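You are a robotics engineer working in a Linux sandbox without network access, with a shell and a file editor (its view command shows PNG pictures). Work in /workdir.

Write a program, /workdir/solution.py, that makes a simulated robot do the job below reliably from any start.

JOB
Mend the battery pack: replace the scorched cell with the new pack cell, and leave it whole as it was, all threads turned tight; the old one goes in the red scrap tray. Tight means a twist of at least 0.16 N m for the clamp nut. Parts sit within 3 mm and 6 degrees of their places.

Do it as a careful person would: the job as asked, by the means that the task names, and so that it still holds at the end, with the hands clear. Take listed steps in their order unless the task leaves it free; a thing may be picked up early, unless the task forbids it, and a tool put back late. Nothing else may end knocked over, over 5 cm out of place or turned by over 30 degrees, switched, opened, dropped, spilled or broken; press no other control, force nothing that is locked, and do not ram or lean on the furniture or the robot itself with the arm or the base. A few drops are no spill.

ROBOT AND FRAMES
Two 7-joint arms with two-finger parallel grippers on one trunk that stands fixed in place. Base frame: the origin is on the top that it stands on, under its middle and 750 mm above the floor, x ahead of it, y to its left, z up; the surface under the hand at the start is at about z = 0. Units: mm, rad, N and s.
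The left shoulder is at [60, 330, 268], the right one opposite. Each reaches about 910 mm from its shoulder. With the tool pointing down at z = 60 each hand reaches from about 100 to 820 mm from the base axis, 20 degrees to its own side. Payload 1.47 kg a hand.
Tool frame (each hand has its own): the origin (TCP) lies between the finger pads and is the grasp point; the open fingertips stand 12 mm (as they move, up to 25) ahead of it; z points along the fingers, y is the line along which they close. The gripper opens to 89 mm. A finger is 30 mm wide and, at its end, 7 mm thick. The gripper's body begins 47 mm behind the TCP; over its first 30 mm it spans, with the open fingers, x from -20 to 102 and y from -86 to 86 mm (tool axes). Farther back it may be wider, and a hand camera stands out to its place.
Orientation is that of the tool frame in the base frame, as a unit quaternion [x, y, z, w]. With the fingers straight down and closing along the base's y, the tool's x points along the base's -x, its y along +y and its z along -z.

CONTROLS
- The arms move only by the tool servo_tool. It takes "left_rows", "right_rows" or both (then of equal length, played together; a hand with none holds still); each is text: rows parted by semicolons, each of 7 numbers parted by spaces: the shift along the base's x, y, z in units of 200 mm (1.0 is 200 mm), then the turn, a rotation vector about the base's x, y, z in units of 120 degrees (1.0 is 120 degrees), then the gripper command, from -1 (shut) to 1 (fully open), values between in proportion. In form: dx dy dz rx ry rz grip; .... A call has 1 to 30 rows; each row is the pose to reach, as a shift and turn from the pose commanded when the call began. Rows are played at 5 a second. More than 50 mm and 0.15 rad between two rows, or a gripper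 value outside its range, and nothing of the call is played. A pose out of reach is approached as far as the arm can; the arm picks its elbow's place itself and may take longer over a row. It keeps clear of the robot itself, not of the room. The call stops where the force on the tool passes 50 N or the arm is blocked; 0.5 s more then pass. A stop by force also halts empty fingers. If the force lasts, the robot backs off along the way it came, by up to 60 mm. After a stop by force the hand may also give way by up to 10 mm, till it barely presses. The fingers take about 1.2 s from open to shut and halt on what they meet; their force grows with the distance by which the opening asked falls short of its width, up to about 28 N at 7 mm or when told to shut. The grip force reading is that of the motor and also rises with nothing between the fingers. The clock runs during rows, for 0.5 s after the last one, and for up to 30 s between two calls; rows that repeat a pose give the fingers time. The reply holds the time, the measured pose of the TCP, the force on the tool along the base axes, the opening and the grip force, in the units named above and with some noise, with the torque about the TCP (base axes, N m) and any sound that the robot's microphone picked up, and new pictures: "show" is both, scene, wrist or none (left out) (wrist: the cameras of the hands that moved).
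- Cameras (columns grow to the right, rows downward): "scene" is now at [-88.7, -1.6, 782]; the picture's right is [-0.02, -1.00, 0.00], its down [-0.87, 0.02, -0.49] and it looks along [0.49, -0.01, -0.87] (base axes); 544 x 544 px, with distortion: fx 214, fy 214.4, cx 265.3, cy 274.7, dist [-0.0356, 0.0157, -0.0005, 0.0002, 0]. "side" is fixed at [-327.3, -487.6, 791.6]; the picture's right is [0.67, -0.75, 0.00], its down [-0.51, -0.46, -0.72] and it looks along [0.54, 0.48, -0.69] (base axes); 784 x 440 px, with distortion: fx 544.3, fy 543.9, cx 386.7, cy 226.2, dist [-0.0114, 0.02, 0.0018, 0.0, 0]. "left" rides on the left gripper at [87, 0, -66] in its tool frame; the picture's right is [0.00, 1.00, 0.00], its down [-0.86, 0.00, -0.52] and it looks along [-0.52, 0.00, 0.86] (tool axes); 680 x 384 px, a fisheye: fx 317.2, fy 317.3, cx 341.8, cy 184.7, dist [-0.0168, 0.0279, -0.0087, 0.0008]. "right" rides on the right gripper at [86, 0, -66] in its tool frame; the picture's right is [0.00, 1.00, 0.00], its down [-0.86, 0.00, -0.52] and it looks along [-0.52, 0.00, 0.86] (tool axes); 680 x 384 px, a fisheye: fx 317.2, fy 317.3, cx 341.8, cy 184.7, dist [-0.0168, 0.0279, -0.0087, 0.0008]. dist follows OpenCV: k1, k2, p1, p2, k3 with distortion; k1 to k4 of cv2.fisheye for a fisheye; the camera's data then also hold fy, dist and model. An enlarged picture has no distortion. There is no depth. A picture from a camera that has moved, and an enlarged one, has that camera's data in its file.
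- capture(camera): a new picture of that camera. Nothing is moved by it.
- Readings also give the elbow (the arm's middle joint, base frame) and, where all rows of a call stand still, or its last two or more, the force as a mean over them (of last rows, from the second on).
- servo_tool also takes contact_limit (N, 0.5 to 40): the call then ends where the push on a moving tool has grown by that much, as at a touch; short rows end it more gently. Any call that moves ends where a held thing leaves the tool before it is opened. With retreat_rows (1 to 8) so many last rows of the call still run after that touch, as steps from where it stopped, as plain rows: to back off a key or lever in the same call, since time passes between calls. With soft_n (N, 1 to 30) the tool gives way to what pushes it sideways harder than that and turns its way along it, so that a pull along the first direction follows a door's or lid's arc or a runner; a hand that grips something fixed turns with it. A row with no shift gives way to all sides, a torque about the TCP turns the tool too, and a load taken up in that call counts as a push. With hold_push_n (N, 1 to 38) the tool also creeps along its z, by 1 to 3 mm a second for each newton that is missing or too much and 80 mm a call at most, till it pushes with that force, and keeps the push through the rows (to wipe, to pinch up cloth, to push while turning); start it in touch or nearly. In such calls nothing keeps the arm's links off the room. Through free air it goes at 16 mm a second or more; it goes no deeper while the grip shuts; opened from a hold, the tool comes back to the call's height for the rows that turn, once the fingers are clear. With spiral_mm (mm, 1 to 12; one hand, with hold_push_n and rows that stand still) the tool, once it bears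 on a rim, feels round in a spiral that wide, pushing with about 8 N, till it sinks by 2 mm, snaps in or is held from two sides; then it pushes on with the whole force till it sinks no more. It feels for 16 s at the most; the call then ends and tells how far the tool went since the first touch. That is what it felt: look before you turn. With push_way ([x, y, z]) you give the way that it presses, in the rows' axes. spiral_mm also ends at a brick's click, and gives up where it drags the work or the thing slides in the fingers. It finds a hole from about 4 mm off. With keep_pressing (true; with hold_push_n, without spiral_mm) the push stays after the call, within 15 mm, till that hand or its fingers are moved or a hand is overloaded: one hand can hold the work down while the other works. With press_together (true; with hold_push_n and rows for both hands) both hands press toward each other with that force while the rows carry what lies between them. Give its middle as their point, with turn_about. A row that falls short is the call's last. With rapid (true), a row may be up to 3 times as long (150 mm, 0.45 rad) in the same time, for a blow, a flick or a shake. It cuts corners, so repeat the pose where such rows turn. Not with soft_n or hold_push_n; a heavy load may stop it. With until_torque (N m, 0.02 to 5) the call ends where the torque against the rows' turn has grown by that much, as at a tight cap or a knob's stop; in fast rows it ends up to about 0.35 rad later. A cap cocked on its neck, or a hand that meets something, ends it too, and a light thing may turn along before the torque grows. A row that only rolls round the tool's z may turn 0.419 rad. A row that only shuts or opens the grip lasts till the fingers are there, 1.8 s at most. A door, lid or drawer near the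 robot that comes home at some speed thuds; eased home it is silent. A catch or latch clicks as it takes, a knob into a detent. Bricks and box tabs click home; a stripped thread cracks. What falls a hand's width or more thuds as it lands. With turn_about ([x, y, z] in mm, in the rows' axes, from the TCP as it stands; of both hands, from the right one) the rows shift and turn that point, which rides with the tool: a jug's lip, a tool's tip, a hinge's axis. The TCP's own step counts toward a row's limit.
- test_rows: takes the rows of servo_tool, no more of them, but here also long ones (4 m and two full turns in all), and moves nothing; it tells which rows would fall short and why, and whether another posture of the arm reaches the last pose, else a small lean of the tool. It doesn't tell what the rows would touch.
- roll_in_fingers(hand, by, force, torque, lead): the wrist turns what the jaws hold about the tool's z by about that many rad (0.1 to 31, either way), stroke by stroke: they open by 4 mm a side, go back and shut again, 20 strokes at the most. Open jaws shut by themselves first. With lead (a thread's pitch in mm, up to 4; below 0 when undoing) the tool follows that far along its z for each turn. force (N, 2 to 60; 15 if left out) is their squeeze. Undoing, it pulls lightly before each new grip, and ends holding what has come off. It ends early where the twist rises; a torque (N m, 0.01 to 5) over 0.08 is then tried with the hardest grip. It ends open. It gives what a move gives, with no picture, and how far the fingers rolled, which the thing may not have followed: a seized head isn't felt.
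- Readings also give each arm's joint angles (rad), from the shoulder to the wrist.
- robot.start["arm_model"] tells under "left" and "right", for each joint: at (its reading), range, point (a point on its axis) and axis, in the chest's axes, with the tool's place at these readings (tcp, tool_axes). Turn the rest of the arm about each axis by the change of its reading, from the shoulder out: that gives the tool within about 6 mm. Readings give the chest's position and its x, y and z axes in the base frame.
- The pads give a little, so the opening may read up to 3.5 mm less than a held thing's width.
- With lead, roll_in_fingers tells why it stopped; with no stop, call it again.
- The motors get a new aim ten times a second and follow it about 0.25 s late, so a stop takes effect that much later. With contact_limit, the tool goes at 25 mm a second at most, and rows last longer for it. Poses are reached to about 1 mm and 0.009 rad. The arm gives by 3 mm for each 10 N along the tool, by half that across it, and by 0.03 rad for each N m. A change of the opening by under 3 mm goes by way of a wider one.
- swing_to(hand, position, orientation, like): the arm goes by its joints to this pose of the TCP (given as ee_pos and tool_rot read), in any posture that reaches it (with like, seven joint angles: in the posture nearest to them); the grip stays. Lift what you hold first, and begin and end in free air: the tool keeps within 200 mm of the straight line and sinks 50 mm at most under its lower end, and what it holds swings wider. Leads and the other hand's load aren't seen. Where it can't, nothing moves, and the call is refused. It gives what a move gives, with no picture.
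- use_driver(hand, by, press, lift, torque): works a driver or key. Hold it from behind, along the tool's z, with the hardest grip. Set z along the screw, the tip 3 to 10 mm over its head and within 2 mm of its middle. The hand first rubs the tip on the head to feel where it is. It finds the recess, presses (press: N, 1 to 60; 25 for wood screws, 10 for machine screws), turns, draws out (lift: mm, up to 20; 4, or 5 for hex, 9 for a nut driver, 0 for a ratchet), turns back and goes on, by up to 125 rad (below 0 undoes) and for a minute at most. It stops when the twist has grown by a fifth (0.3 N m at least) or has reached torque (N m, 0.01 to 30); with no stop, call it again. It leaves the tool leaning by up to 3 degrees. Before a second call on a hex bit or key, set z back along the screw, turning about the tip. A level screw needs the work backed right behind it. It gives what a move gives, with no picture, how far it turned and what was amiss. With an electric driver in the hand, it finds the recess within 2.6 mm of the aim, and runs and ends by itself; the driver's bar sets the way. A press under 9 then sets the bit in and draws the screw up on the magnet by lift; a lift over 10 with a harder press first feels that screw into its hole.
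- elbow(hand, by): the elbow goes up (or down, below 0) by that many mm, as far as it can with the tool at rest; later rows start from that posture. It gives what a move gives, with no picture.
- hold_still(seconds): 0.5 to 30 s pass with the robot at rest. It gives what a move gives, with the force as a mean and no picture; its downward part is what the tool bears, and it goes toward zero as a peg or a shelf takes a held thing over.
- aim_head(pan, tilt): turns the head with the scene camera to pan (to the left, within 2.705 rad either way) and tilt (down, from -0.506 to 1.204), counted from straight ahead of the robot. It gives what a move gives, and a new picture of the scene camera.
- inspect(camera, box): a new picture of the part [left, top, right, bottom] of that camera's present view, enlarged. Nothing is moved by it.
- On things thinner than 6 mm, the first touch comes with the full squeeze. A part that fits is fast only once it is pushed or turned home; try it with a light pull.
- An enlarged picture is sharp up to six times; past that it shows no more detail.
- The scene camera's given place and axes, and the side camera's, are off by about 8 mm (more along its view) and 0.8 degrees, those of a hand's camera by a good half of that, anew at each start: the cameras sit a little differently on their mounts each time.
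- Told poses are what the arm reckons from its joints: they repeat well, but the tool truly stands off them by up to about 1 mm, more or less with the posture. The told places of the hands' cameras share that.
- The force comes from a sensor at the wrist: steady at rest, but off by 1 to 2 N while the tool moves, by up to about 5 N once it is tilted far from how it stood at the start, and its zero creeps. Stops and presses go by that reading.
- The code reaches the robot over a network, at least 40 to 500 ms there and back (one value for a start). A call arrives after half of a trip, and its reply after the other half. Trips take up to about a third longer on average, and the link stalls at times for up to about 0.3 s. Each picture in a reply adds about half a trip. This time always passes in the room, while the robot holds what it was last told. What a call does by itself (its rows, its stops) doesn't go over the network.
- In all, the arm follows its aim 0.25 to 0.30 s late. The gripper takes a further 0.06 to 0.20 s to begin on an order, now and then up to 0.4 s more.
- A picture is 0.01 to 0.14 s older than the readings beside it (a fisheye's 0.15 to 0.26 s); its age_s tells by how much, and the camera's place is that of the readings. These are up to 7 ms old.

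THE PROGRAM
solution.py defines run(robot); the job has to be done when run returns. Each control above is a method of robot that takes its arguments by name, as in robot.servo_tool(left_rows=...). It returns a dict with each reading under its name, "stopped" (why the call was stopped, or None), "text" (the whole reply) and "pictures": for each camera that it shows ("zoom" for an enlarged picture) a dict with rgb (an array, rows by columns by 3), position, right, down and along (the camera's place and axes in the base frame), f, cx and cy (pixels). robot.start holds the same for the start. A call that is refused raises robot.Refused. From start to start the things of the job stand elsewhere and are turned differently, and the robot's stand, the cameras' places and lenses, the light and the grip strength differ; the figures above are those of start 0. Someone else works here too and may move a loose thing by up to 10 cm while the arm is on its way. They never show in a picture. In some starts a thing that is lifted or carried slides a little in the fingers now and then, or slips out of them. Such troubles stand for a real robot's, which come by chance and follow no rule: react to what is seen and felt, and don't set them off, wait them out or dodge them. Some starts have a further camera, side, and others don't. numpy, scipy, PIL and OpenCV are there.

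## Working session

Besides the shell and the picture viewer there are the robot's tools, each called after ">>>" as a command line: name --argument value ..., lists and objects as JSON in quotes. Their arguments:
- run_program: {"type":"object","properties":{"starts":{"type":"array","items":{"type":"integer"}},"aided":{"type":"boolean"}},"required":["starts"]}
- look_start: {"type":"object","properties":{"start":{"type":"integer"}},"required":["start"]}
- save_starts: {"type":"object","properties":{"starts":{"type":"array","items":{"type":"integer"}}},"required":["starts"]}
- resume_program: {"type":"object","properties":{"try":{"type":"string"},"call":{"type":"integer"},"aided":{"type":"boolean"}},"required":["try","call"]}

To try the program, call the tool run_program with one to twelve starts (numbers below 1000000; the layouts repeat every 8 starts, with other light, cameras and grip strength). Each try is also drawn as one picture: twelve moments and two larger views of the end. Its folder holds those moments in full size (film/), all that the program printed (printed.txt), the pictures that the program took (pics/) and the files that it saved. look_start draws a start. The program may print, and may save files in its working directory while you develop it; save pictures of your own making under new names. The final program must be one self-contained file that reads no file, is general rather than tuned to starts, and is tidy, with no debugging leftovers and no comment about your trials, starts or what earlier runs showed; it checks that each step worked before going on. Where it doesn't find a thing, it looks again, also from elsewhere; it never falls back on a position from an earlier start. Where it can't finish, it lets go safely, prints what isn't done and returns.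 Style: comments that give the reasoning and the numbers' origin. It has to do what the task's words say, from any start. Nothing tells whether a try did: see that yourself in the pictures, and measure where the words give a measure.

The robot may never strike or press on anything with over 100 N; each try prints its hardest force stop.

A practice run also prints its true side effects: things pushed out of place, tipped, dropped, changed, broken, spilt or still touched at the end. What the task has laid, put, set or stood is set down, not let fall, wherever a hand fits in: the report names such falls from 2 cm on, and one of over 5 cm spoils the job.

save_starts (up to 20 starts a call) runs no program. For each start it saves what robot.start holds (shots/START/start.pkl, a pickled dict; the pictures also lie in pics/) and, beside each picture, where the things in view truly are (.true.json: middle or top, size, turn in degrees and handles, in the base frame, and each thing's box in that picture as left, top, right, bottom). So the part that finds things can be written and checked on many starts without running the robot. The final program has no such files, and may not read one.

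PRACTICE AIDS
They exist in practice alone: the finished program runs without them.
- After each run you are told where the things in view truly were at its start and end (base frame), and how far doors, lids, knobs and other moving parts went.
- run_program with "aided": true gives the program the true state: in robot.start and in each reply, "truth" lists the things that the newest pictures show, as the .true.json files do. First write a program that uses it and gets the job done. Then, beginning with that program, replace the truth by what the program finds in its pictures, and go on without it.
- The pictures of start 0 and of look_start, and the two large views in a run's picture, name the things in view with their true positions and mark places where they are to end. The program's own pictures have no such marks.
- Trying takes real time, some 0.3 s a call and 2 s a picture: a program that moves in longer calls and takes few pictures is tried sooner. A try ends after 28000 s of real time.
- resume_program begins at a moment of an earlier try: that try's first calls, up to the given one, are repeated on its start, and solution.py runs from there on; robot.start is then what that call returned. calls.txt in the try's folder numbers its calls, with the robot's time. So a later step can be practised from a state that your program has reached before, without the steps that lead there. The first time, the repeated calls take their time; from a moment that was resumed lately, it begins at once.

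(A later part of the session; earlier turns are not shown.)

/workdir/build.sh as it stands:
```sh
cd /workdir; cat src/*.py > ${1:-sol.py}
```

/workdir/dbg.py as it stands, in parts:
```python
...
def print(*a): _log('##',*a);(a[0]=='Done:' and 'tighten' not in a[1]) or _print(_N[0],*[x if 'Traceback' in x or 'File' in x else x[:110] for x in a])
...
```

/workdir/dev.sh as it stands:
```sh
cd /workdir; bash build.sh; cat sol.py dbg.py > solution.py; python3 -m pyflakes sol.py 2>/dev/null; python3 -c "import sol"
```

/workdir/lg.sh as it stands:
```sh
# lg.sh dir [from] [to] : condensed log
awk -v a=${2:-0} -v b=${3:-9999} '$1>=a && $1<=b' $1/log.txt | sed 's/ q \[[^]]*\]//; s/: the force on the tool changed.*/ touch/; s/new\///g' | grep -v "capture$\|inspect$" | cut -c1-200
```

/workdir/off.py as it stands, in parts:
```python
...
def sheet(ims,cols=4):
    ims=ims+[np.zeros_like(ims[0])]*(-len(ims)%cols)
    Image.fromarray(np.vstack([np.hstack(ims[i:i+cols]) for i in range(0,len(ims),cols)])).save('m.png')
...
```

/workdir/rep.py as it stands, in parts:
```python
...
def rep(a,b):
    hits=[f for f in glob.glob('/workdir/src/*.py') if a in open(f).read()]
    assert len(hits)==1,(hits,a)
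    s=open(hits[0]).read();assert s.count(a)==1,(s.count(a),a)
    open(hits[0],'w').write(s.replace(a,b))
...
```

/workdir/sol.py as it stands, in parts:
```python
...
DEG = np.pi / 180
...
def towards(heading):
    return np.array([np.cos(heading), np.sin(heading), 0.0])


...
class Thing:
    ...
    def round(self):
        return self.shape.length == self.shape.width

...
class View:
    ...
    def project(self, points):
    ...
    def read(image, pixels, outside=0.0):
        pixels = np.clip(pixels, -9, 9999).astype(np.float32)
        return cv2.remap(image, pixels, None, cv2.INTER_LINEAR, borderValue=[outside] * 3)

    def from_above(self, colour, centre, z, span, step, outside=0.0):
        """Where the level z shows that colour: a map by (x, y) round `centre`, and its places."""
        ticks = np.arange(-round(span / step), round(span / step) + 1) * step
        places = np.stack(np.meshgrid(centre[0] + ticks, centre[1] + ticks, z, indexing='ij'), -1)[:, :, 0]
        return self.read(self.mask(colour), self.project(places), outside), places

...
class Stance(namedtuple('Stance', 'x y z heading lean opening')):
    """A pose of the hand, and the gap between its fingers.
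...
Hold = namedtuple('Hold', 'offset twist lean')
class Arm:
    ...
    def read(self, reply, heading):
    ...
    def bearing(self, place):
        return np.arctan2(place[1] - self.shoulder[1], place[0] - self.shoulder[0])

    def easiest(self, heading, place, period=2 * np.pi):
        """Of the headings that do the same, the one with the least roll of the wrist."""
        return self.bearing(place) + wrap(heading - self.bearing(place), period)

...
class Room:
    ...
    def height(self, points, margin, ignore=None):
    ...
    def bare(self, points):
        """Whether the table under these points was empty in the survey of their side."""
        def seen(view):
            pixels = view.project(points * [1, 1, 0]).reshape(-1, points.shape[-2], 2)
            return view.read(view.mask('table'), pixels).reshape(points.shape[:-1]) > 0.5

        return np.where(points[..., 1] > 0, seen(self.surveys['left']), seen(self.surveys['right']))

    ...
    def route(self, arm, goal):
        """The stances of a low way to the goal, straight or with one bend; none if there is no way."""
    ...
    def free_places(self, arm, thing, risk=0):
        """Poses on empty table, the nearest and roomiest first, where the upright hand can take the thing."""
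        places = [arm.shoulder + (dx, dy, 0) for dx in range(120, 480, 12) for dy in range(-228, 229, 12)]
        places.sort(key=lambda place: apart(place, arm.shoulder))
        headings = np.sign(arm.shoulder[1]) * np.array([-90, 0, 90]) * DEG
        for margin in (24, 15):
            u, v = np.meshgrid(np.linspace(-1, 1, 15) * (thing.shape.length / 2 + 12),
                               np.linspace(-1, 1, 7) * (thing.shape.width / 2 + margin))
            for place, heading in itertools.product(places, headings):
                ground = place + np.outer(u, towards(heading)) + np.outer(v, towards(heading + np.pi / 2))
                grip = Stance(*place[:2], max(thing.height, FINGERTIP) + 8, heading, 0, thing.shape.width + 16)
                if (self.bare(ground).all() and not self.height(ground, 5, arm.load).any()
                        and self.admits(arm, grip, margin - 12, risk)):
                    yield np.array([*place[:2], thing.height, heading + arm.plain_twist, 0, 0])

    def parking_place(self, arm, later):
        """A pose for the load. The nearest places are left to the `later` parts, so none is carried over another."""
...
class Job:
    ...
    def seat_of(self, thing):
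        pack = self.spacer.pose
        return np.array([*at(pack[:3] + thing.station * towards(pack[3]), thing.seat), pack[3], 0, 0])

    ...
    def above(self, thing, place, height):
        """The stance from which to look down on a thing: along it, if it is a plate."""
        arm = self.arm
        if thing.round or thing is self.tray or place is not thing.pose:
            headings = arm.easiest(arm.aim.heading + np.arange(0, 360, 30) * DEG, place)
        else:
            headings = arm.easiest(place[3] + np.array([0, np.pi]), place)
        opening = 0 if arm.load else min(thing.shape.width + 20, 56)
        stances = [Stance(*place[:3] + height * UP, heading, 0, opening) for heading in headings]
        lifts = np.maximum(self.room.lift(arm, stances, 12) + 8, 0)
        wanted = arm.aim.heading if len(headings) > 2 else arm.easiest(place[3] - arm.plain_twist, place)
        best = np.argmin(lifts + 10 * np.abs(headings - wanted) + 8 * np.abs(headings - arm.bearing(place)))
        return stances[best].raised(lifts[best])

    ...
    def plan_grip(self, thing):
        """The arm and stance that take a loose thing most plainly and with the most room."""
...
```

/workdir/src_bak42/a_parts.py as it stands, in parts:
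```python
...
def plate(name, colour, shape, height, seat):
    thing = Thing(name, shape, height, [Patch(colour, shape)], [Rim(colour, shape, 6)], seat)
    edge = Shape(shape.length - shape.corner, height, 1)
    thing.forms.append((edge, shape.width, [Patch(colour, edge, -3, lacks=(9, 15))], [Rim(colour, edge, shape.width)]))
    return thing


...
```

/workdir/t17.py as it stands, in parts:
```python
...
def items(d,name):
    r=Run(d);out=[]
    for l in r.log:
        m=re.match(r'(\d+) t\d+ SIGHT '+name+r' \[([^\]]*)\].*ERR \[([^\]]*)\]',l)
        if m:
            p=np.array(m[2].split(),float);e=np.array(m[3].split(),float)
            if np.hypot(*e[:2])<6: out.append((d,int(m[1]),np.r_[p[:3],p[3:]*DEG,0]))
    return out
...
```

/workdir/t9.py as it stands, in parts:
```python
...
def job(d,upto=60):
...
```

```bash
cd /workdir && grep -n "SIGHT\|ROUTE\|##" runs/046_start77/log.txt | awk -F: '{print $2 ":" $3}' | cut -c1-190 | grep -i "lid\|##" | tail -30; bash lg.sh runs/046_start77 360 390
```

```text
5 t11 ## Done: finding the pack
27 t38 ## Done: looking round with the left hand
49 t65 ## Done: looking round with the right hand
49 t65 ## Done: finding the new cell and the red tray
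52 t69 SIGHT lid [142.5 35.2 107. 87.5 0. ] 0.70 0.70 0.74 0.70 :
87 t180 ## Done: taking off the left nut
90 t185 SIGHT lid [142.4 34.4 107. 87.9 0. ] 0.81 0.81 0.81 0.68 :
124 t302 ## Done: taking off the right nut
127 t307 SIGHT lid [141. 36.9 107. 88. 0. ] 0.94 0.94 0.94 0.95 :
146 t336 SIGHT lid [ 502.9 -533.2 10. 269.4 -0. ] 0.98 0.97 0.98 1.00 :
146 t336 ## Done: taking off the lid
168 t373 ## Done: taking off the protection board
190 t407 ## Done: taking off the pressure pad
212 t439 ## Done: taking off the bus bar
216 t445 ## Done: finding the scorched cell
245 t482 ## Done: putting the scorched cell in the red tray
280 t543 ## Done: fitting the new cell
313 t594 ## Done: fitting the bus bar
339 t631 ## Done: fitting the pressure pad
368 t690 ## Done: fitting the protection board
371 t697 SIGHT lid [ 502.8 -533.2 10. 269.4 -0. ] 0.95 0.96 0.95 0.96 :
375 t700 SIGHT lid [ 571.2 -601. 10. 265.4 -0. ] 0.13 0.66 0.74 :
375 t700 ## Trying again: the lid has been moved
377 t703 ## Trying again: there is no way for the right hand
379 t706 ## Trying again: there is no way for the right hand
381 t708 ## Trying again: there is no way for the right hand
383 t711 ## Trying again: there is no way for the right hand
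383 t711 ## Giving up: it did not work in 5 attempts
383 t711 ## Not done: fitting the lid; screwing on the right nut; screwing on the left nut; tightening the nuts
360 t664 install/insert/feel r [142. 36.9 143.2] f [-0.1 0.1 0.1] tq 0.02 w 33.9 g 27.9 stopped in row 5 (right hand) touch
361 t665 install/insert/feel r [141.8 36.9 142.9] f [-0.2 -0.2 0.6] tq 0.01 w 33.9 g 27.8 stopped in row 3 (right hand) touch
362 t685 install/insert/press r [140. 31.6 114.5] f [0.5 0. 5.9] tq -0.57 w 33.9 g 27.4  ['the right tool went since the first touch: [-1.7, -5.1, -0.1]']
363 t686 install/insert/feel r [139.9 31.3 114.6] f [-0.7 3. 0.6] tq -0.26 w 33.9 g 27.9 stopped in row 2 (right hand) touch
364 t687 install/insert/release/set_opening r [139.9 30. 114.6] f [0. 1.1 0.4] tq 0.0 w 42.0 g 0.1  
365 t688 install/insert r [139.1 30.1 145. ] f [0.1 0.1 0.4] tq -0.01 w 42.0 g 0.0  
366 t690 install/see_pack/locate/lookouts/travel r [141.2 36. 187.2] f [-0. 0.1 0.7] tq 0.0 w 54.0 g 0.1  
368 t690 SIGHT protection board [139.3 31.2 97. 89.7 0. ] 0.92 0.93 0.92 0.94 
368 t690 ## Done: fitting the protection board
368 t690 ROUTE [142. 37. 187. 88. 0.] [ 202. -188. 153. -1. 0.] [ 503. -533. 153. -91. 0.]
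369 t697 install/fetch/pick_up/locate/lookouts/travel r [ 502.7 -534.5 99.6] f [0.1 0.3 0.4] tq 0.0 w 56.1 g 0.1  
371 t697 SIGHT lid [ 502.8 -533.2 10. 269.4 -0. ] 0.95 0.96 0.95 0.96 
372 t697 install/fetch/pick_up/plan_grip/leads_to/reaches test_rows every row is in reach
373 t700 install/fetch/pick_up/travel r [ 501.9 -533.7 61. ] f [0.2 0.4 0.3] tq 0.0 w 54.0 g 0.2  
375 t700 SIGHT lid [ 571.2 -601. 10. 265.4 -0. ] 0.13 0.66 0.74 
375 t700 ## Trying again: the lid has been moved
376 t701 back_off/set_opening r [ 501.9 -533.7 61. ] f [0.2 0.5 0.5] tq 0.0 w 60.0 g 0.0  
377 t703 back_off r [ 502.2 -533.7 101.2] f [ 0.1 0.3 -0.1] tq 0.0 w 59.7 g 0.0  
377 t703 ## Trying again: there is no way for the right hand
378 t704 back_off/set_opening r [ 502.5 -533.7 101.2] f [0.1 0.4 0.2] tq 0.0 w 60.0 g 0.0  
379 t706 back_off r [ 502.6 -534. 141.4] f [0.1 0.2 0.2] tq 0.0 w 60.0 g 0.1  
379 t706 ## Trying again: there is no way for the right hand
380 t706 back_off/set_opening r [ 502.4 -533.9 141. ] f [0.2 0.4 0.2] tq -0.01 w 60.0 g 0.1  
381 t708 back_off r [ 502.5 -534. 180.9] f [-0.2 0.1 0.1] tq 0.0 w 60.0 g 0.0  
381 t708 ## Trying again: there is no way for the right hand
382 t709 back_off/set_opening r [ 502.5 -534. 180.7] f [0. 0.3 0.1] tq 0.0 w 60.0 g 0.0  
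383 t711 back_off r [ 502.1 -533.8 221.6] f [0. 0.6 0.2] tq 0.0 w 60.0 g 0.0  
383 t711 ## Trying again: there is no way for the right hand
383 t711 ## Giving up: it did not work in 5 attempts
383 t711 ## Not done: fitting the lid; screwing on the right nut; screwing on the left nut; tightening the nuts
384 t712 finish/back_off/set_opening r [ 502. -533.8 221.1] f [0.1 0.3 0.1] tq 0.0 w 60.0 g 0.1  
385 t714 finish/back_off r [ 501.9 -534.3 261.3] f [0.2 0.4 0.3] tq 0.0 w 60.0 g 0.0  
385 t714 ROUTE [ 503. -533. 261. -91. 0.] [ 416. -432. 331. -45. 0.] [ 330. -330. 400. 0. 0.]
386 t718 finish/travel r [ 329.5 -331. 399.7] f [-0.1 0.5 0.4] tq 0.0 w 59.7 g 0.0  
```

View /workdir/runs/046_start77/film.png

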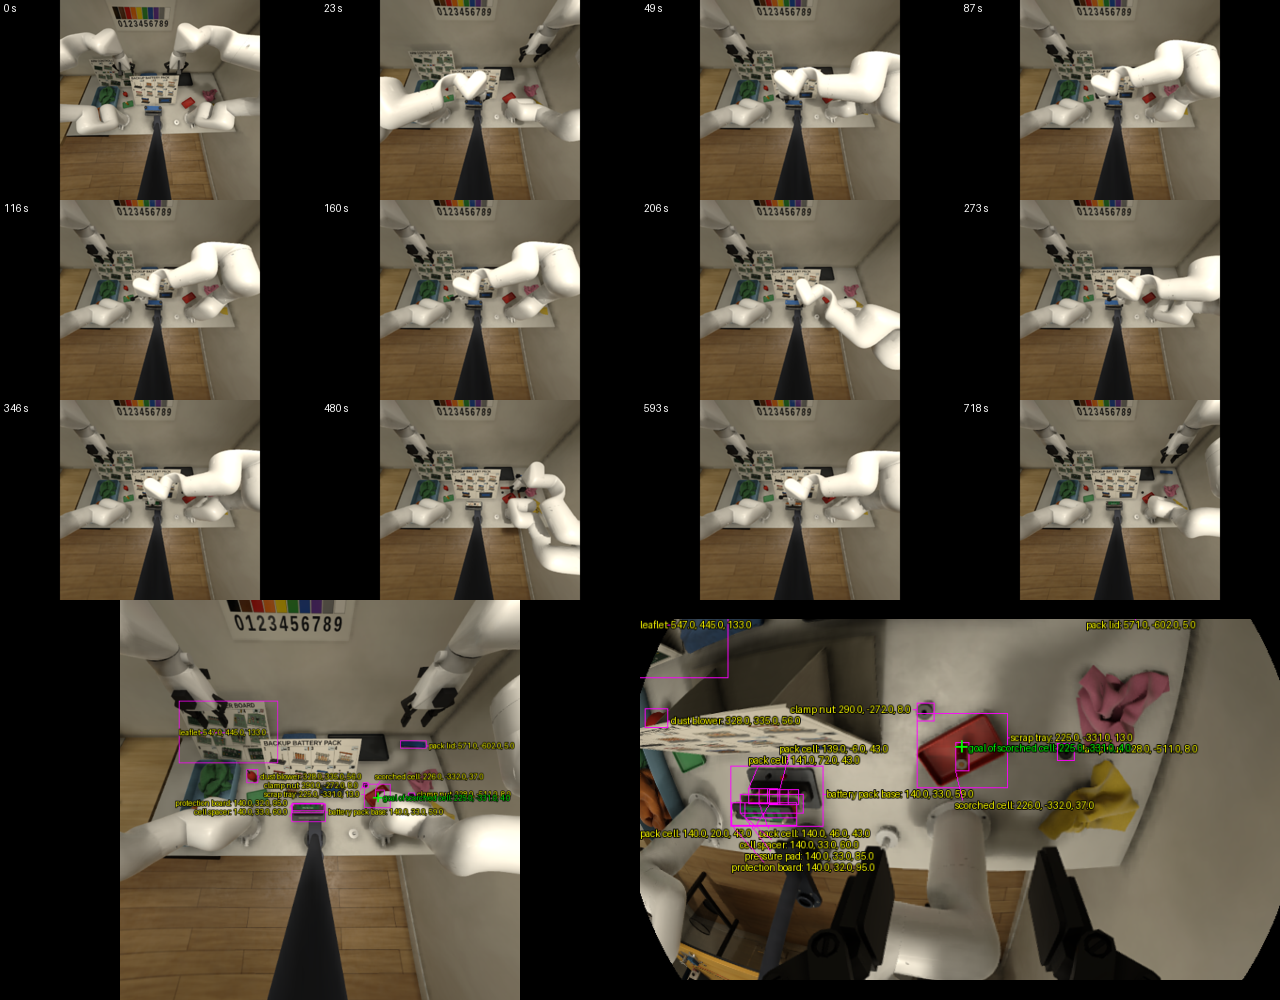

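```bash
cd /workdir && cat t9.py t22.py t23.py; grep -h "has been moved" runs/*/log.txt | cut -c1-80; for d in runs/046_*; do echo $d; grep "SIGHT" $d/log.txt | awk '{print}' | grep -v "spacer\|tray" | python3 -c "
import sys,re
seen={}
for l in sys.stdin:
    m=re.search(r'SIGHT (.*?) \[(.*?)\]',l)
    if m:
        p=[float(x) for x in m.group(2).split()]
        if p[2]<20 and m.group(1) not in seen: seen[m.group(1)]=p
print({k:(round(v[0]),round(v[1]),round(v[3])) for k,v in seen.items()})
"; done
```

```text
from off import *
import pickle,re
class R: start=pickle.load(open('shots/0/start.pkl','rb'))
def vec(s): return np.array(s.split(']')[0].split(),float)
def job(d,upto=60):
    r=Run(d);log='\n'.join(r.log);j=Job(R);j.room.drawing=np.array([float(x) for x in re.findall(r'LEAFLET \[(.*)\]',log)[-1].split()])-[70.5,100]
    for side,l in zip(('left','right'),[l for l in r.log if l.endswith('survey/look capture')]): j.room.surveys[side]=r.view(int(l.split()[0]))
    p=vec([l for l in r.log if 'MOUNT' in l][-1].split('[')[1]);j.place_pack([*p[:3],p[3]*DEG,0,0])
    for l in r.log:
        if ' SIGHT ' in l and '[' in l and int(l.split()[0])<=upto:
            t=[t for t in j.room.things if t.name==l.split('SIGHT ')[1].split(' [')[0]][0];p=vec(l.split('[')[1]);t.pose=np.array([*p[:3],p[3]*DEG,p[4]*DEG,0]);t.in_pack=t.in_pack and p[2]==t.seat
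    for a in j.arms: a.aim=a.rest;a.reaches=lambda s:True
    return r,j
if __name__=='__main__':
  for s in range(48,56):
    r,j=job(f'runs/029_start{s}');a=j.arm=j.arms[1];out=[];t0=time.time()
    for t in j.nuts+j.plates[::-1]:
        a.load=t;t.in_pack=False;a.hold=Hold(np.array([0,0,26.-t.height]),0,0);t.pose=j.room.parking_place(a,[p for p in j.plates if p.in_pack]);out.append('%s %d,%d,%d'%(t.name[-3:],*t.pose[:2],t.pose[3]/DEG))
    a.load=None;a=j.arms[0];a.load=j.new_cell
    for lean in (0,55):
        a.hold=Hold(np.array([0,0,10.]),0,lean*DEG)
        try: p=j.room.parking_place(a,[]);out.append('cell %d,%d,%d'%(*p[:2],p[3]/DEG))
        except Stuck: out.append('none')
    print(s,' | '.join(out),'%.0fs'%(time.time()-t0))
  r,j=job('runs/029_start52',335);b=j.plates[2];j.arm=a=j.arms[1];b.pose=np.array([338,-389,8,-1.08,0,0])
  for w,z in ((340,341),(344,345),(348,349)):
    a.zoom=lambda *k:r.view(z);print(j.sight(b,r.view(w),b.pose,110),b.pose[:3],b.pose[3:]/DEG)
  g=j.plan_grip(b)[1];print(g.point,np.array(g[3:5])/DEG,g[5])
from t9 import *
ims=[]
for d in sorted(glob.glob('runs/041_*')+glob.glob('runs/029_*')):
    r,j=job(d);a=j.arm=j.arms[1];out=[];t0=time.time()
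    try:
      for t in j.nuts+j.plates[::-1]:
        a.load=t;t.in_pack=False;a.hold=Hold(np.array([0,0,26.-t.height]),0,0);t.pose=j.room.parking_place(a,[p for p in j.plates if p.in_pack]);out.append('%s %d,%d,%d'%(t.name[-3:],*t.pose[:2],t.pose[3]/DEG))
    except Stuck: out.append('NONE')
    print(d[-2:],' | '.join(out),'%.0fs'%(time.time()-t0))
    if d[-2:] in('53','69'):
      for s in('right',):
        v=j.room.surveys[s];im=(np.clip(v.rgb/1.3,0,1)*255).astype(np.uint8);m=v.mask('table')>0.5;im[~m]=im[~m]//2+(120,0,120);ims.append(im)
sheet(ims,2)
from t9 import *
rng=np.random.default_rng(0);res={}
for s,gt in ((62,-88),(63,-109),(64,-66),(65,-86),(66,-57),(67,-112)):
    r,j=job(f'runs/041_start{s}',250);c=j.new_cell;p0=c.pose.copy();c.assume((Shape(63.5,18,1),18,[],[]))
    for t in j.nuts+j.plates: t.pose=None
    j.room.blocks+=[(disc(50),(328,335,55,0)),(disc(14),(328,335,112,0)),(Shape(400,260,20),(230,560,90,0))]
    u,v=towards(gt*DEG),towards(gt*DEG+np.pi/2)
    j.room.blocks+=[(Shape(130,4,0),(*(p0[:3]+k*36*v)[:2],26,gt*DEG)) for k in(-1,1)]+[(Shape(4,76,0),(*(p0[:3]+k*63*u)[:2],26,gt*DEG)) for k in(-1,1)]
    for zone in ('tray','pack','way'):
      for i in range(25):
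        while 1:
            h=rng.uniform(-np.pi,np.pi);z=18
            if zone=='tray': p=p0[:3]+rng.uniform(-28,28)*u+rng.uniform(-22,22)*v;z=22
            elif zone=='pack': p=j.spacer.pose[:3]+[rng.uniform(-70,90),rng.uniform(-170,170),0]
            else: p=np.array([rng.uniform(60,300),rng.uniform(120,280),0])
            if not j.room.height(p+np.outer(np.linspace(-26,26,11),towards(h)),8,c).any(): break
        c.pose=np.array([*p[:2],z,h,0,0]);ok={}
        for name,opts in (('direct',[(0,-l,sh) for l in(45,55) for sh in(22,)]+[(180,l,sh) for l in (45,55,65) for sh in(22,)]),('hand',[(0,l,sh) for l in(-30,-20,-10,0,15,30,45,60) for sh in(-8,-18)]),('any',[(t,l,sh) for t in(0,180) for l in(-30,-20,-10,0,15,30,45,60) for sh in(-18,0,18)])):
            ok[name]=any((j.room.lift(a,[grip_stance(c,a.easiest(h+t*DEG,c.pose),l*DEG,16.7,7,sh) for t,l,sh in opts],2,c)<1).any() for a in j.arms)
        res.setdefault(zone,[]).append([ok['direct'],ok['hand'],ok['direct'] or ok['hand'],ok['any']])
for z in res: print(z,np.mean(res[z],0))
214 t510 ## the new cell has been moved
294 t756 ## the protection board has been moved
344 t617 ## Trying again: the scorched cell has been moved
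291 t612 ## Trying again: the bus bar has been moved
279 t526 ## Trying again: the protection board has been moved
304 t555 ## Trying again: the protection board has been moved
314 t565 ## Trying again: the protection board has been moved
358 t612 ## Trying again: the protection board has been moved
240 t584 ## Trying again: the protection board has been moved
270 t645 ## Trying again: the protection board has been moved
282 t669 ## Trying again: the protection board has been moved
102 t107 ## Trying again: the new cell has been moved
171 t167 ## Trying again: the new cell has been moved
339 t649 ## Trying again: the pressure pad has been moved
256 t481 ## Trying again: the scorched cell has been moved
279 t494 ## Trying again: the scorched cell has been moved
302 t506 ## Trying again: the scorched cell has been moved
318 t516 ## Trying again: the scorched cell has been moved
330 t710 ## Trying again: the scorched cell has been moved
319 t641 ## Trying again: the pressure pad has been moved
375 t700 ## Trying again: the lid has been moved
runs/046_start70
{'left nut': (228, -510, 0), 'right nut': (289, -474, 0), 'lid': (506, -534, 270), 'protection board': (433, -546, 270), 'pressure pad': (362, -331, 90), 'bus bar': (300, -365, 90)}
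runs/046_start71
{'left nut': (240, -497, 0), 'right nut': (300, -272, 180), 'lid': (504, -534, 270), 'protection board': (429, -546, 270), 'pressure pad': (372, -329, 90), 'bus bar': (311, -377, 90)}
runs/046_start72
{'left nut': (240, -498, 180), 'right nut': (300, -475, 0), 'lid': (505, -546, 270), 'protection board': (432, -546, 270), 'pressure pad': (361, -329, 270), 'bus bar': (301, -366, 90)}
runs/046_start73
{'left nut': (241, -500, 180), 'right nut': (301, -475, 0), 'lid': (507, -534, 271), 'protection board': (432, -546, 270), 'pressure pad': (361, -330, 90), 'bus bar': (299, -366, 90)}
runs/046_start74
{'left nut': (383, -440, 180), 'right nut': (506, -476, 180), 'lid': (432, -546, 270), 'protection board': (372, -330, 90), 'pressure pad': (312, -330, 90), 'bus bar': (264, -462, 0)}
runs/046_start75
{'left nut': (227, -509, 0), 'right nut': (517, -488, 0), 'lid': (444, -557, 270), 'protection board': (372, -330, 270), 'pressure pad': (324, -450, 0), 'bus bar': (312, -330, -90)}
runs/046_start76
{'left nut': (241, -498, 0), 'right nut': (301, -473, 0), 'lid': (506, -532, 269), 'protection board': (432, -546, 270), 'pressure pad': (360, -330, 90), 'bus bar': (300, -365, 90)}
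runs/046_start77
{'left nut': (229, -512, 0), 'right nut': (289, -273, -60), 'lid': (503, -533, 269), 'protection board': (432, -546, -90), 'pressure pad': (348, -330, 90), 'bus bar': (276, -451, 1)}
```

```bash
cd /workdir && cat off.py; cat > t25.py <<'E'
from t9 import *
ims=[]
for d in ('runs/046_start77','runs/046_start70','runs/046_start74'):
    r,j=job(d)
    for s,c in (('left',(330,370)),('right',(330,-370))):
        v=j.room.surveys[s]
        _,pl=v.from_above('table',c,0,380,2)
        im=v.read(v.rgb,v.project(pl))[::-1,::-1]
        im=(np.clip(im/1.3,0,1)**.8*255).astype(np.uint8).copy()
        for x in range(0,701,100): cv2.line(im,(0,int((c[0]+380-x)/2)),(8,int((c[0]+380-x)/2)),(255,0,0));cv2.putText(im,str(x),(9,int((c[0]+380-x)/2)),0,.35,(255,255,0))
        for y in range(-700,701,100): 
            u=int((c[1]+380-y)/2);cv2.line(im,(u,372),(u,380),(255,0,0));cv2.putText(im,str(y),(u-12,368),0,.35,(255,255,0))
        ims.append(im)
sheet(ims,2)
E
python3 t25.py
```

```text
import glob,sys,time,json,numpy as np,cv2
from PIL import Image
import geo
from sol import *
np.set_printoptions(precision=2,suppress=True,linewidth=200)
def pics(s,tag): return [geo.load(f) for f in sorted(glob.glob(f'runs/016_start{s}/v???_{tag}.png'))]
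def true(c,name,near=None):
    ts=[t for t in c['truth'] if t['name']==name];near=c['tcp'] if near is None else near
    t=min(ts,key=lambda t:np.linalg.norm(np.array(t['centre'])-near));return np.array([*t['centre'][:2],t['foot_top_z'][1]-2*(name=='protection board'),t['yaw']*DEG,0,0])
def diff(p,t): return np.r_[p[:3]-t[:3],wrap(p[3]-t[3],np.pi)/DEG,p[4:]/DEG]
def draw(v,rims,pose,size=400):
    o=Outline(rims);l,e,n=o.match(v,pose,1.5);u=v.project(turn_of(pose).apply(l)+pose[:3]);a=v.project(turn_of(pose).apply(np.vstack([o.points,l]))+pose[:3])
    c=(a.min(0)+a.max(0))/2;k=size/(np.ptp(a,axis=0).max()+24)
    M=np.array([[k,0,size/2-k*c[0]],[0,k,size/2-k*c[1]]]);im=cv2.warpAffine((np.clip(v.rgb/1.3,0,1)**0.7*255).astype(np.uint8),M,(size,size),flags=cv2.INTER_CUBIC)
    for p in u: cv2.circle(im,tuple(np.round(M@[*p,1]).astype(int)),1,(255,0,255),-1)
    for p in e: cv2.circle(im,tuple(np.round(M@[*p,1]).astype(int)),1,(0,255,0),-1)
    return im
def sheet(ims,cols=4):
    ims=ims+[np.zeros_like(ims[0])]*(-len(ims)%cols)
    Image.fromarray(np.vstack([np.hstack(ims[i:i+cols]) for i in range(0,len(ims),cols)])).save('m.png')
import re
class Run:
    def __init__(s,d):
        s.d=d;s.log=open(d+'/log.txt').read().split('\n');files=[f for f in sorted(glob.glob(d+'/pics/*.png'),key=lambda f:int(f.split('/')[-1].split('_')[0])) if '/000_' not in f]
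        s.calls=[int(l.split()[0]) for l in s.log if l.endswith(('capture','inspect','aim_head'))];s.file=dict(zip(s.calls,files))
    def view(s,n):
        w=max(k for k in s.calls if k<=n and 'zoom' not in s.file[k]);side=s.file[w].split('_')[-1][:-4];fix=np.zeros(6)
        for l in s.log:
            if 'FIX' in l and int(l.split()[0])<=n and side in s.file[max(k for k in s.calls if k<=int(l.split()[0]) and 'zoom' not in s.file[k])]: fix=np.array(eval(l.split('FIX')[1]))
        v=View(geo.load(s.file[w]),fix)
        return v if w==n else View(geo.load(s.file[n]),fix,v.white)
```

View /workdir/m.png

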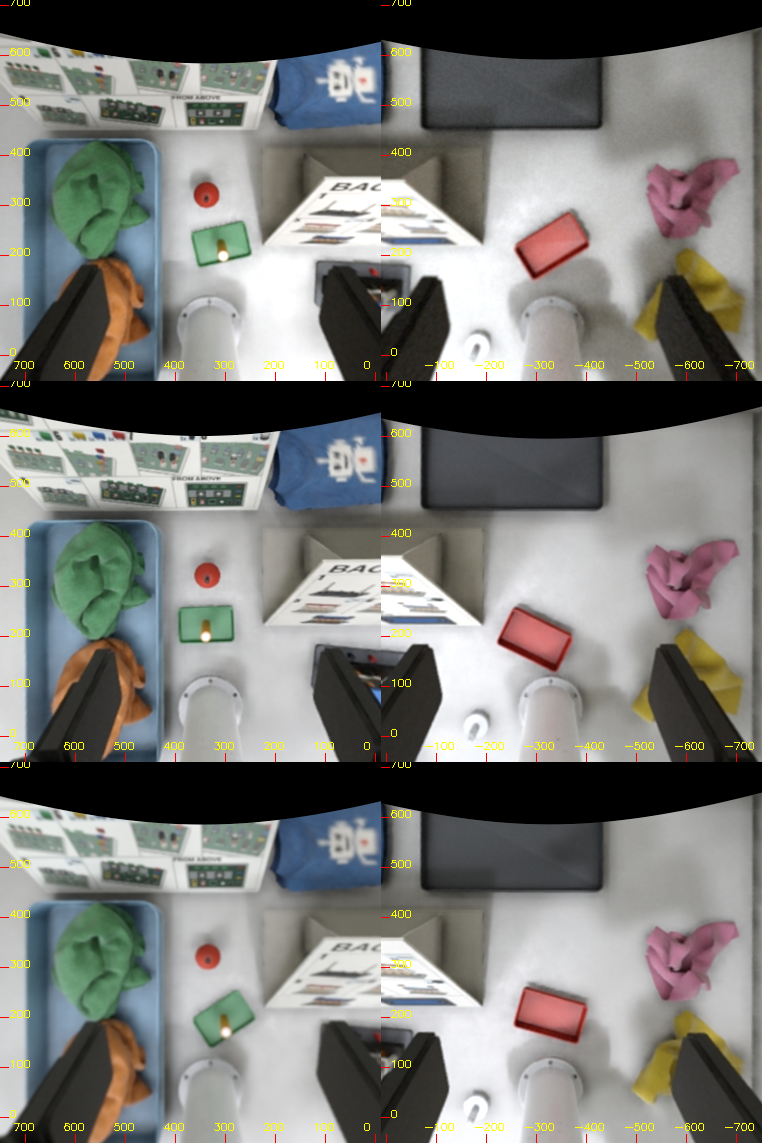

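```bash
cd /workdir && cat > t26.py <<'E'
from t9 import *
from multiprocessing import Pool
def one(d):
    rng=np.random.default_rng(int(d[-2:]))
    r,j=job(d);a=j.arm=j.arms[1];out=[];res={}
    for t in j.nuts+j.plates[::-1]:
        a.load=t;t.in_pack=False;a.hold=Hold(np.array([0,0,26.-t.height]),0,0);t.pose=j.room.parking_place(a,[p for p in j.plates if p.in_pack]);out.append('%s %d,%d,%d'%(t.name[-3:],*t.pose[:2],t.pose[3]/DEG))
    a.load=None;bad=[]
    for t in j.plates+j.nuts[::-1]:
        p0=t.pose.copy();n=0
        for i in range(400):
            h=rng.uniform(-np.pi,np.pi);p=p0+[*(rng.uniform(50,100)*towards(h)),rng.uniform(-.2,.2),0,0]
            u,v=np.meshgrid(np.linspace(-1,1,15)*(t.shape.length/2+2),np.linspace(-1,1,7)*(t.shape.width/2+2))
            g=p[:3]+np.outer(u,towards(p[3]))+np.outer(v,towards(p[3]+np.pi/2))
            if not j.room.bare(g).all() or j.room.height(g,0,t).any(): continue
            t.pose=p;a.aim=Stance(*p0[:2],100,a.easiest(p0[3],p0),0,56);ok=1
            s=j.above(t,t.pose,90)
            if not j.room.route(a,s): ok=0;why='look'
            else:
                a.aim=s
                try: j.plan_grip(t)
                except Misfit: ok=0;why='grip'
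            res.setdefault(t.name,[]).append(ok);n+=1
            if not ok: bad.append('%s %s %d,%d,%d'%(why,t.name[-3:],*p[:2],p[3]/DEG))
            if n>=14: break
        t.in_pack=True;t.pose=j.seat_of(t)
    return d[-2:]+' '+' | '.join(out)+'\n     '+'; '.join(bad),res
if __name__=='__main__':
    tot={}
    with Pool(4) as P:
        for s,res in P.map(one,sorted(glob.glob('runs/046_*'))):
            print(s)
            for k in res: tot.setdefault(k,[]).extend(res[k])
    print({k:round(np.mean(v),2) for k,v in tot.items()})
E
nproc; time python3 t26.py
```

```text
2
70 nut 228,-510,90 | nut 288,-474,90 | lid 504,-534,-90 | ard 432,-546,-90 | pad 360,-330,90 | bar 300,-366,90
     look lid 572,-535,-86
71 nut 240,-498,90 | nut 300,-270,-90 | lid 504,-534,-90 | ard 432,-546,-90 | pad 372,-330,90 | bar 312,-378,90
     grip bar 346,-304,88; grip nut 349,-214,-99; grip nut 240,-222,-91; grip nut 307,-213,-91
72 nut 240,-498,90 | nut 300,-474,90 | lid 504,-546,-90 | ard 432,-546,-90 | pad 360,-330,-90 | bar 300,-366,90
     grip bar 245,-290,101; look lid 572,-609,-79
73 nut 240,-498,90 | nut 300,-474,90 | lid 504,-534,-90 | ard 432,-546,-90 | pad 360,-330,90 | bar 300,-366,90
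     
74 nut 384,-438,90 | nut 504,-474,-90 | lid 432,-546,-90 | ard 372,-330,90 | pad 312,-330,90 | bar 264,-462,0
     grip pad 408,-340,86
75 nut 228,-510,90 | nut 516,-486,-90 | lid 444,-558,-90 | ard 372,-330,-90 | pad 324,-450,0 | bar 312,-330,-90
     grip bar 403,-308,-88; grip bar 406,-310,-91; grip bar 404,-326,-87
76 nut 240,-498,90 | nut 300,-474,90 | lid 504,-534,-90 | ard 432,-546,-90 | pad 360,-330,90 | bar 300,-366,90
     look lid 574,-550,-80
77 nut 228,-510,90 | nut 288,-258,-90 | lid 504,-534,-90 | ard 432,-546,-90 | pad 348,-330,90 | bar 276,-450,0
     look lid 571,-584,-92; look lid 583,-554,-85
{'bus bar': np.float64(0.95), 'pressure pad': np.float64(0.99), 'protection board': np.float64(1.0), 'lid': np.float64(0.96), 'right nut': np.float64(0.97), 'left nut': np.float64(1.0)}
real	1m12.766s
user	2m24.217s
sys	0m0.099s
```

```bash
cd /workdir && cat rep.py && python3 - <<'E'
from rep import *
rep('''        for margin in (24, 15):
            u, v''','''        # Beyond x = 470 the wall ahead leaves the hand little room to spare, so those places come last.
        for farthest, margin in ((470, 24), (470, 15), (540, 15)):
            u, v''')
rep('''                if (self.bare(ground).all() and not self.height(ground, 5, arm.load).any()
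''','''                if (place[0] < farthest and self.bare(ground).all() and not self.height(ground, 5, arm.load).any()
''')
rep('''        if thing.round or thing is self.tray or place is not thing.pose:
            headings = arm.easiest(arm.aim.heading + np.arange(0, 360, 30) * DEG, place)
        else:
            headings = arm.easiest(place[3] + np.array([0, np.pi]), place)
''','''        along = place is thing.pose and not thing.round and thing is not self.tray
        wanted = arm.easiest(place[3] - arm.plain_twist, place) if along else arm.aim.heading
        headings = arm.easiest(wanted + np.arange(0, 360, 30) * DEG, place)
''')
rep('''        wanted = arm.aim.heading if len(headings) > 2 else arm.easiest(place[3] - arm.plain_twist, place)
        best = np.argmin(lifts + 10 * np.abs(headings - wanted) + 8 * np.abs(headings - arm.bearing(place)))
''','''        awkward = 10 * np.abs(headings - wanted) + 8 * np.abs(headings - arm.bearing(place))
        best = np.argmin(lifts + awkward + 500 * along * np.abs(np.sin(headings - wanted)))
''')
rep('along it, if it is a plate."""','along it, if it is a plate and there is room."""')
E
bash dev.sh; time python3 t26.py
```

```text
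import glob
def rep(a,b):
    hits=[f for f in glob.glob('/workdir/src/*.py') if a in open(f).read()]
    assert len(hits)==1,(hits,a)
    s=open(hits[0]).read();assert s.count(a)==1,(s.count(a),a)
    open(hits[0],'w').write(s.replace(a,b))
def func(name,new):
    """replace a def (method or function) by name"""
    import re
    for f in glob.glob('/workdir/src/*.py'):
        s=open(f).read();m=re.search(r'^( *)def %s\(.*\n(?:\1 +.*\n|\n(?=\1 +\S))*'%name,s,re.M)
        if m: open(f,'w').write(s[:m.start()]+(new.strip('\n')+'\n' if new else '')+s[m.end()+(not new):]);return
    assert 0,name
70 nut 228,-510,90 | nut 288,-474,90 | lid 492,-534,-90 | ard 432,-546,-90 | pad 360,-330,90 | bar 300,-366,90
     look lid 585,-560,-85
71 nut 240,-498,90 | nut 300,-270,-90 | lid 492,-534,-90 | ard 432,-546,-90 | pad 372,-330,90 | bar 312,-378,90
     grip bar 346,-304,88; grip nut 240,-222,-91; grip nut 307,-213,-91
72 nut 240,-498,90 | nut 300,-474,90 | lid 492,-546,-90 | ard 432,-546,-90 | pad 360,-330,-90 | bar 300,-366,90
     grip bar 245,-290,101
73 nut 240,-498,90 | nut 300,-474,90 | lid 492,-534,-90 | ard 432,-546,-90 | pad 360,-330,90 | bar 300,-366,90
     
74 nut 384,-438,90 | nut 216,-510,90 | lid 492,-534,-90 | ard 432,-546,-90 | pad 360,-330,90 | bar 300,-378,90
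     
75 nut 228,-510,90 | nut 276,-498,90 | lid 504,-546,-90 | ard 432,-546,-90 | pad 372,-330,-90 | bar 312,-330,-90
     grip bar 403,-308,-88; grip bar 406,-310,-91; look lid 582,-597,-79
76 nut 240,-498,90 | nut 300,-474,90 | lid 492,-534,-90 | ard 432,-546,-90 | pad 360,-330,90 | bar 300,-366,90
     grip lid 574,-545,-91
77 nut 228,-510,90 | nut 288,-258,-90 | lid 492,-534,-90 | ard 432,-546,-90 | pad 348,-330,90 | bar 276,-450,0
     
{'bus bar': np.float64(0.96), 'pressure pad': np.float64(1.0), 'protection board': np.float64(1.0), 'lid': np.float64(0.97), 'right nut': np.float64(0.98), 'left nut': np.float64(1.0)}
real	1m48.458s
user	3m24.175s
sys	0m0.146s
```

```bash
cd /workdir && cat inj.py plans.py res.py x9.py x6.py; grep -h "slipped out" runs/0{1,2,4}*/log.txt | wc -l; for f in $(grep -l "slipped out" runs/*/log.txt); do grep -q DROP $f || grep -B3 "slipped out" $f | sed 's/ q \[[^]]*\]//' | cut -c1-170 | sed "s|^|${f:5:11} |" | grep -v "Trying\|PRIOR\|capture\|inspect\|test_rows" | tail -3; done | tail -50
```

```text
# ---- fault injection (practice only)
import os as _os
_PLAN=[]
_travel=Job.travel
def _travel2(s,goal):
    a=s.arm
    if a.load and _PLAN and a.load.name==_PLAN[0][0] and apart(a.aim,goal)>60:
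        if _PLAN[0][1]>0: _PLAN[0][1]-=1
        else:
            f=_PLAN.pop(0)[2];way=s.room.route(a,goal);P=np.array(way)
            k=int(f);end=Stance(*(P[k]+(f-k)*(P[min(k+1,3)]-P[k])));_log('## INJECT',a.load.name,_p(end))
            play=a.play
            def p2(rows,o):
                if np.allclose(rows[-1][:5],end[:5]): rows=rows[:-3]+[r._replace(opening=a.load.shape.width+5) for r in rows[-3:]]+[rows[-1]._replace(opening=a.load.shape.width+5)]*3
                return play(rows,o)
            a.play=p2
            try: a.move(*way[:k+1],end)
            finally: del a.play
            a.set_opening(0)
    return _travel(s,goal)
Job.travel=_travel2
_run2=run
def run(robot):
    key=tuple(np.round(robot.start['left_ee_pos']).astype(int).tolist());_log('KEY',key,_os.getcwd())
    t=[t for t in robot.start['truth'] if t['name']=='red scrap tray'][0]['top']
    lay=int(np.argmin([apart(t,p) for p in ((200,-357),(189,-347),(210,-329),(204,-347),(183,-311),(225,-331),(200,-299),(223,-371))]))
    _PLAN.extend(map(list,PLANS[lay]));_run2(robot)
PLANS={0:[('scorched cell',0,2.5)],1:[('scorched cell',0,1.3)],2:[('scorched cell',0,2.0)],3:[('scorched cell',0,1.6)]}

# ---- practice only: rebuild the state of an earlier try
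def restore(robot,d,upto,side):
    import sys,re,glob;sys.path.insert(0,'/workdir');import off
    r=off.Run('/workdir/runs/'+d);log='\n'.join(r.log);j=Job(robot);vec=lambda s:np.array(s.split(']')[0].split(),float)
    j.room.drawing=np.array([float(x) for x in re.findall(r'LEAFLET \[(.*)\]',log)[-1].split()])-[70.5,100]
    for s,l in zip(('left','right'),[l for l in r.log if l.endswith('survey/look capture')]): j.room.surveys[s]=r.view(int(l.split()[0]))
    M=[l for l in r.log if 'MOUNT' in l]
    for a,l in zip(j.arms,M): a.fix=np.array(eval(l.split('FIX')[1]))
    p=vec(M[-1].split('[')[1]);j.place_pack([*p[:3],p[3]*DEG,0,0])
    for l in r.log:
        if ' SIGHT ' in l and '[' in l and int(l.split()[0])<=upto:
            t=[t for t in j.room.things if t.name==l.split('SIGHT ')[1].split(' [')[0]][0];p=vec(l.split('[')[1]);t.pose=np.array([*p[:3],p[3]*DEG,p[4]*DEG,0]);t.in_pack=p[2]==t.seat
            if t.in_pack: j.place_pack(t.pose)
        if ' TOUCH ' in l and 'nut' in l: j.tight_top.setdefault(j.nuts['right' in l],float(l.split()[-1]))
    j.arm=j.arms[side]
    for a in j.arms:
        a.stance=a.aim=a.aim._replace(heading=a.easiest(a.aim.heading,a.aim))
    return j
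def _run(robot):
    j=Job(robot)
    for a in j.arms: a.unwind()
    for a in j.arms:
        s=-np.sign(a.shoulder[1])
        for point in (90,100,110):
          for z in (370,):
            up=Stance(230,110*s,z,-s*(180-point)*DEG,0,20)
            a.move(up)
            t=robot.test_rows(**a.as_rows([up._replace(lean=-l*DEG) for l in range(10,101,10)]))['text'];_print(a.side,point,t[:230])
        a.move(a.rest)
def _run(robot):
    d='030_start61' if robot.start['left_ee_pos'][1]>200 else '030_start60'
    j=restore(robot,d,254 if '61' in d else 296,0);a=j.arm;c=j.new_cell;c.station=-13;c.pose[:2]=100,-100
    try: j.persist(j.install,c)
    except Stuck as e: print(str(e))
15
029_start51 149 t354 take_off/take/lift_load/lift_out r [107.2 -11. 155.8] f [-0.2 0.2 -0.1] tq 0.01 w 0.0 g 22.6 stopped in row 8 (right hand): the held thing left the tool; the com
029_start52 335 t679 install/pick_up/take/lift_load/lift_out r [ 438.1 -533.9 62.1] f [ 0.2 -0.2 -0.6] tq -0.03 w 33.9 g 28.4  
029_start52 335 t679 ROUTE [ 438. -534. 156. -90. 0.] [ 167. -124. 156. -5. 0.] [137. 46. 161. 81. 0.]
029_start52 336 t682 install/insert/bring_over/travel r [ 288.5 -310.1 156.3] f [ 0.3 0. -0.5] tq -0.04 w 0.0 g 17.2 stopped in row 13 (right hand): the held thing left the tool; the
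029_start53 334 t753 install/pick_up/take/lift_load/lift_out r [ 439.2 -533.4 27.9] f [-0.4 0.6 0. ] tq 0.0 w 33.9 g 27.7  
029_start53 335 t754 install/pick_up/take/lift_load/lift_out r [ 438.9 -533.8 30.6] f [-0.3 0.7 -0. ] tq 0.0 w 33.9 g 28.1  
029_start53 336 t757 install/pick_up/take/lift_load/lift_out r [ 438.9 -533.3 60.8] f [-0.3 0.7 0.3] tq 0.0 w 0.0 g 22.7 stopped in row 7 (right hand): the held thing left the tool; 
030_start56 239 t474 ## INJECT protection board [ 240.6 -248. 153.3 -25. 0. ]
030_start56 240 t480 take_off/park/set_down/_travel2/p2 r [ 241. -248.6 153.1] f [-0.2 -0.5 0. ] tq 0.0 w 38.8 g 0.0  
030_start56 241 t482 take_off/park/set_down/_travel2/set_opening r [ 241. -248.6 153.1] f [-0.5 -0.2 -0.2] tq -0.01 w 0.0 g 22.3  
030_start57 76 t166 ## INJECT left nut [ 255.7 -405.9 156. 99.3 0. ]
030_start57 77 t172 take_off/park/set_down/_travel2/p2 r [ 255.6 -406.1 155.8] f [-0.4 -0.3 -0.3] tq 0.01 w 30.7 g 0.0  ['heard: thud']
030_start57 78 t174 take_off/park/set_down/_travel2/set_opening r [ 255.6 -406.1 155.8] f [-0.2 0.3 -0.3] tq 0.01 w 0.0 g 23.1  
030_start58 111 t338 ## INJECT right nut [ 164.8 -102. 159.5 120.1 0. ]
030_start58 112 t342 take_off/park/set_down/_travel2/p2 r [ 164.8 -102. 160.1] f [-0.1 -0.5 0.1] tq 0.01 w 30.8 g 0.1  ['heard: thud']
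030_start58 113 t344 take_off/park/set_down/_travel2/set_opening r [ 164.8 -102. 160. ] f [-0.1 -0.1 0.1] tq 0.01 w 0.0 g 23.0  
030_start59 175 t470 ## INJECT protection board [ 340.2 -405.3 165.9 -53.7 0. ]
030_start59 176 t478 take_off/park/set_down/_travel2/p2 r [ 340.9 -405.2 165.4] f [-0.1 -0.6 0.3] tq 0.0 w 38.9 g 0.0  ['heard: thud']
030_start59 177 t480 take_off/park/set_down/_travel2/set_opening r [ 340.9 -405.2 165.4] f [-0.3 -0.4 0.3] tq 0.0 w 0.0 g 22.8  
030_start60 296 t564 ## INJECT new cell [134.3 35.2 212.1 -98.5 15. ]
030_start60 297 t568 install/insert/bring_over/_travel2/p2 l [134.3 35. 211.6] f [ 0.2 -0.7 -0.3] tq -0.01 w 23.0 g 0.0  
030_start60 298 t570 install/insert/bring_over/_travel2/set_opening l [134.3 35. 211.6] f [ 0.4 -0.3 -0.4] tq -0.01 w 0.0 g 22.9  
030_start61 250 t538 ## INJECT new cell [ 222.5 291.8 205.8 -147.1 15. ]
030_start61 251 t540 install/insert/bring_over/_travel2/p2 l [222.3 292.6 205.2] f [ 0.2 0.4 -0.1] tq 0.01 w 22.8 g 0.2  
030_start61 252 t542 install/insert/bring_over/_travel2/set_opening l [222.3 292.6 205.2] f [ 0.2 0.6 -0.2] tq 0.02 w 0.0 g 22.2  
039_start56 229 t481 ## INJECT scorched cell [ 199.8 -353.5 197.4 95.7 0. ]
039_start56 230 t486 scrap/locate/lookouts/_travel2/p2 r [ 199.2 -353.9 197.2] f [-0.4 -0.1 -0.2] tq -0.01 w 22.8 g 0.1  ['heard: thud']
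039_start56 231 t487 scrap/locate/lookouts/_travel2/set_opening r [ 199.2 -354. 197.3] f [-0.6 0. 0. ] tq -0.01 w 0.0 g 22.2  
039_start57 224 t461 ## INJECT scorched cell [ 169.7 -213.3 263. 57.4 -7. ]
039_start57 225 t465 scrap/locate/lookouts/_travel2/p2 r [ 169.5 -212.9 263.3] f [-0.2 -0.4 0.1] tq 0.0 w 22.9 g 0.1  ['heard: thud']
039_start57 226 t466 scrap/locate/lookouts/_travel2/set_opening r [ 169.6 -212.8 263.3] f [-0.2 0.1 0.1] tq 0.0 w 0.0 g 22.4  
039_start58 225 t563 ## INJECT scorched cell [ 210.7 -330.6 212.7 84.6 0. ]
039_start58 226 t568 scrap/locate/lookouts/_travel2/p2 r [ 211. -330. 212.5] f [-0.2 -0.8 0.1] tq 0.0 w 22.7 g 0.1  
039_start58 227 t570 scrap/locate/lookouts/_travel2/set_opening r [ 210.9 -330. 212.5] f [-0.4 -0.3 0. ] tq -0.01 w 0.0 g 22.9  
039_start59 203 t524 ROUTE [109. -9. 172. 90. 0.] [ 151. -170. 172. 0. 0.] [ 312. -330. 172. -90. 0.]
039_start59 204 t533 take_off/park/set_down/_travel2/travel r [ 312.4 -329.4 89.5] f [-0.2 -0.2 0. ] tq 0.0 w 0.0 g 20.4  ['heard: thud']
041_start63 284 t539 ROUTE [288. 378. 208. -90. -40.] [318. 378. 206. -90. -40.] [348. 378. 206. -90. -40.]
041_start63 285 t542 back_off/park/set_down/travel l [347.5 377.7 113.6] f [0.3 0.2 0.2] tq 0.02 w 17.3 g 0.1  ['the left wrist leant on something, up to 10 N']
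041_start63 286 t543 back_off/park/set_down l [347.5 377.9 103.8] f [-0.1 0.1 0.5] tq -0.01 w 0.0 g 21.4 stopped in row 1 (left hand): the held thing left the tool; the commanded pos
041_start65 159 t401 ROUTE [131. 46. 156. 96. 0.] [ 191. -184. 154. 3. 0.] [ 432. -534. 154. -90. 0.]
041_start65 160 t405 take_off/park/set_down/travel r [ 170.7 -103.8 154.8] f [-0.1 0.4 -0.2] tq 0.0 w 0.0 g 22.6 stopped in row 11 (right hand): the held thing left the tool; the com
041_start67 389 t875 install/fetch/pick_up/take/lift_load/lift_out r [ 444.1 -533.8 61.3] f [ 1. 0.1 -0.9] tq -0.01 w 39.9 g 27.7  
041_start67 389 t875 ROUTE [ 444. -534. 180. -90. 0.] [ 245. -391. 180. 1. 0.] [105. -8. 180. 92. 0.]
041_start67 390 t882 install/insert/bring_over/travel r [117.5 -40.1 181. ] f [0.9 0.4 0. ] tq -0.01 w 7.2 g 1.6 stopped in row 30 (right hand): the held thing left the tool; the com
041_start68 221 t480 scrap/take/lift_load/lift_out r [133.4 33.3 95.6] f [ 0.3 -0.4 -0.4] tq -0.01 w 18.3 g 27.6  
041_start68 222 t481 scrap/take/lift_load/lift_out r [133.2 34.1 98.8] f [ 0.3 -0.3 -0.5] tq -0.01 w 18.3 g 27.9  
041_start68 223 t483 scrap/take/lift_load/lift_out r [133.7 34.7 139.5] f [ 0.3 -0.7 -0.1] tq -0.01 w 0.0 g 20.9 stopped in row 7 (right hand): the held thing left the tool; the comm
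046_start71 162 t362 ROUTE [122. 17. 156. 97. 0.] [ 157. -144. 156. 4. 0.] [ 432. -546. 156. -90. 0.]
046_start71 163 t370 take_off/park/set_down/travel r [ 431.8 -546.8 92.7] f [-0.2 -0.4 -0.6] tq -0.01 w 33.8 g 28.5  
046_start71 164 t372 take_off/park/set_down/travel r [ 432.1 -546. 61.8] f [-0.1 -0.2 0.1] tq 0.0 w 0.0 g 21.1 stopped in row 2 (right hand): the held thing left the tool; the comman
```

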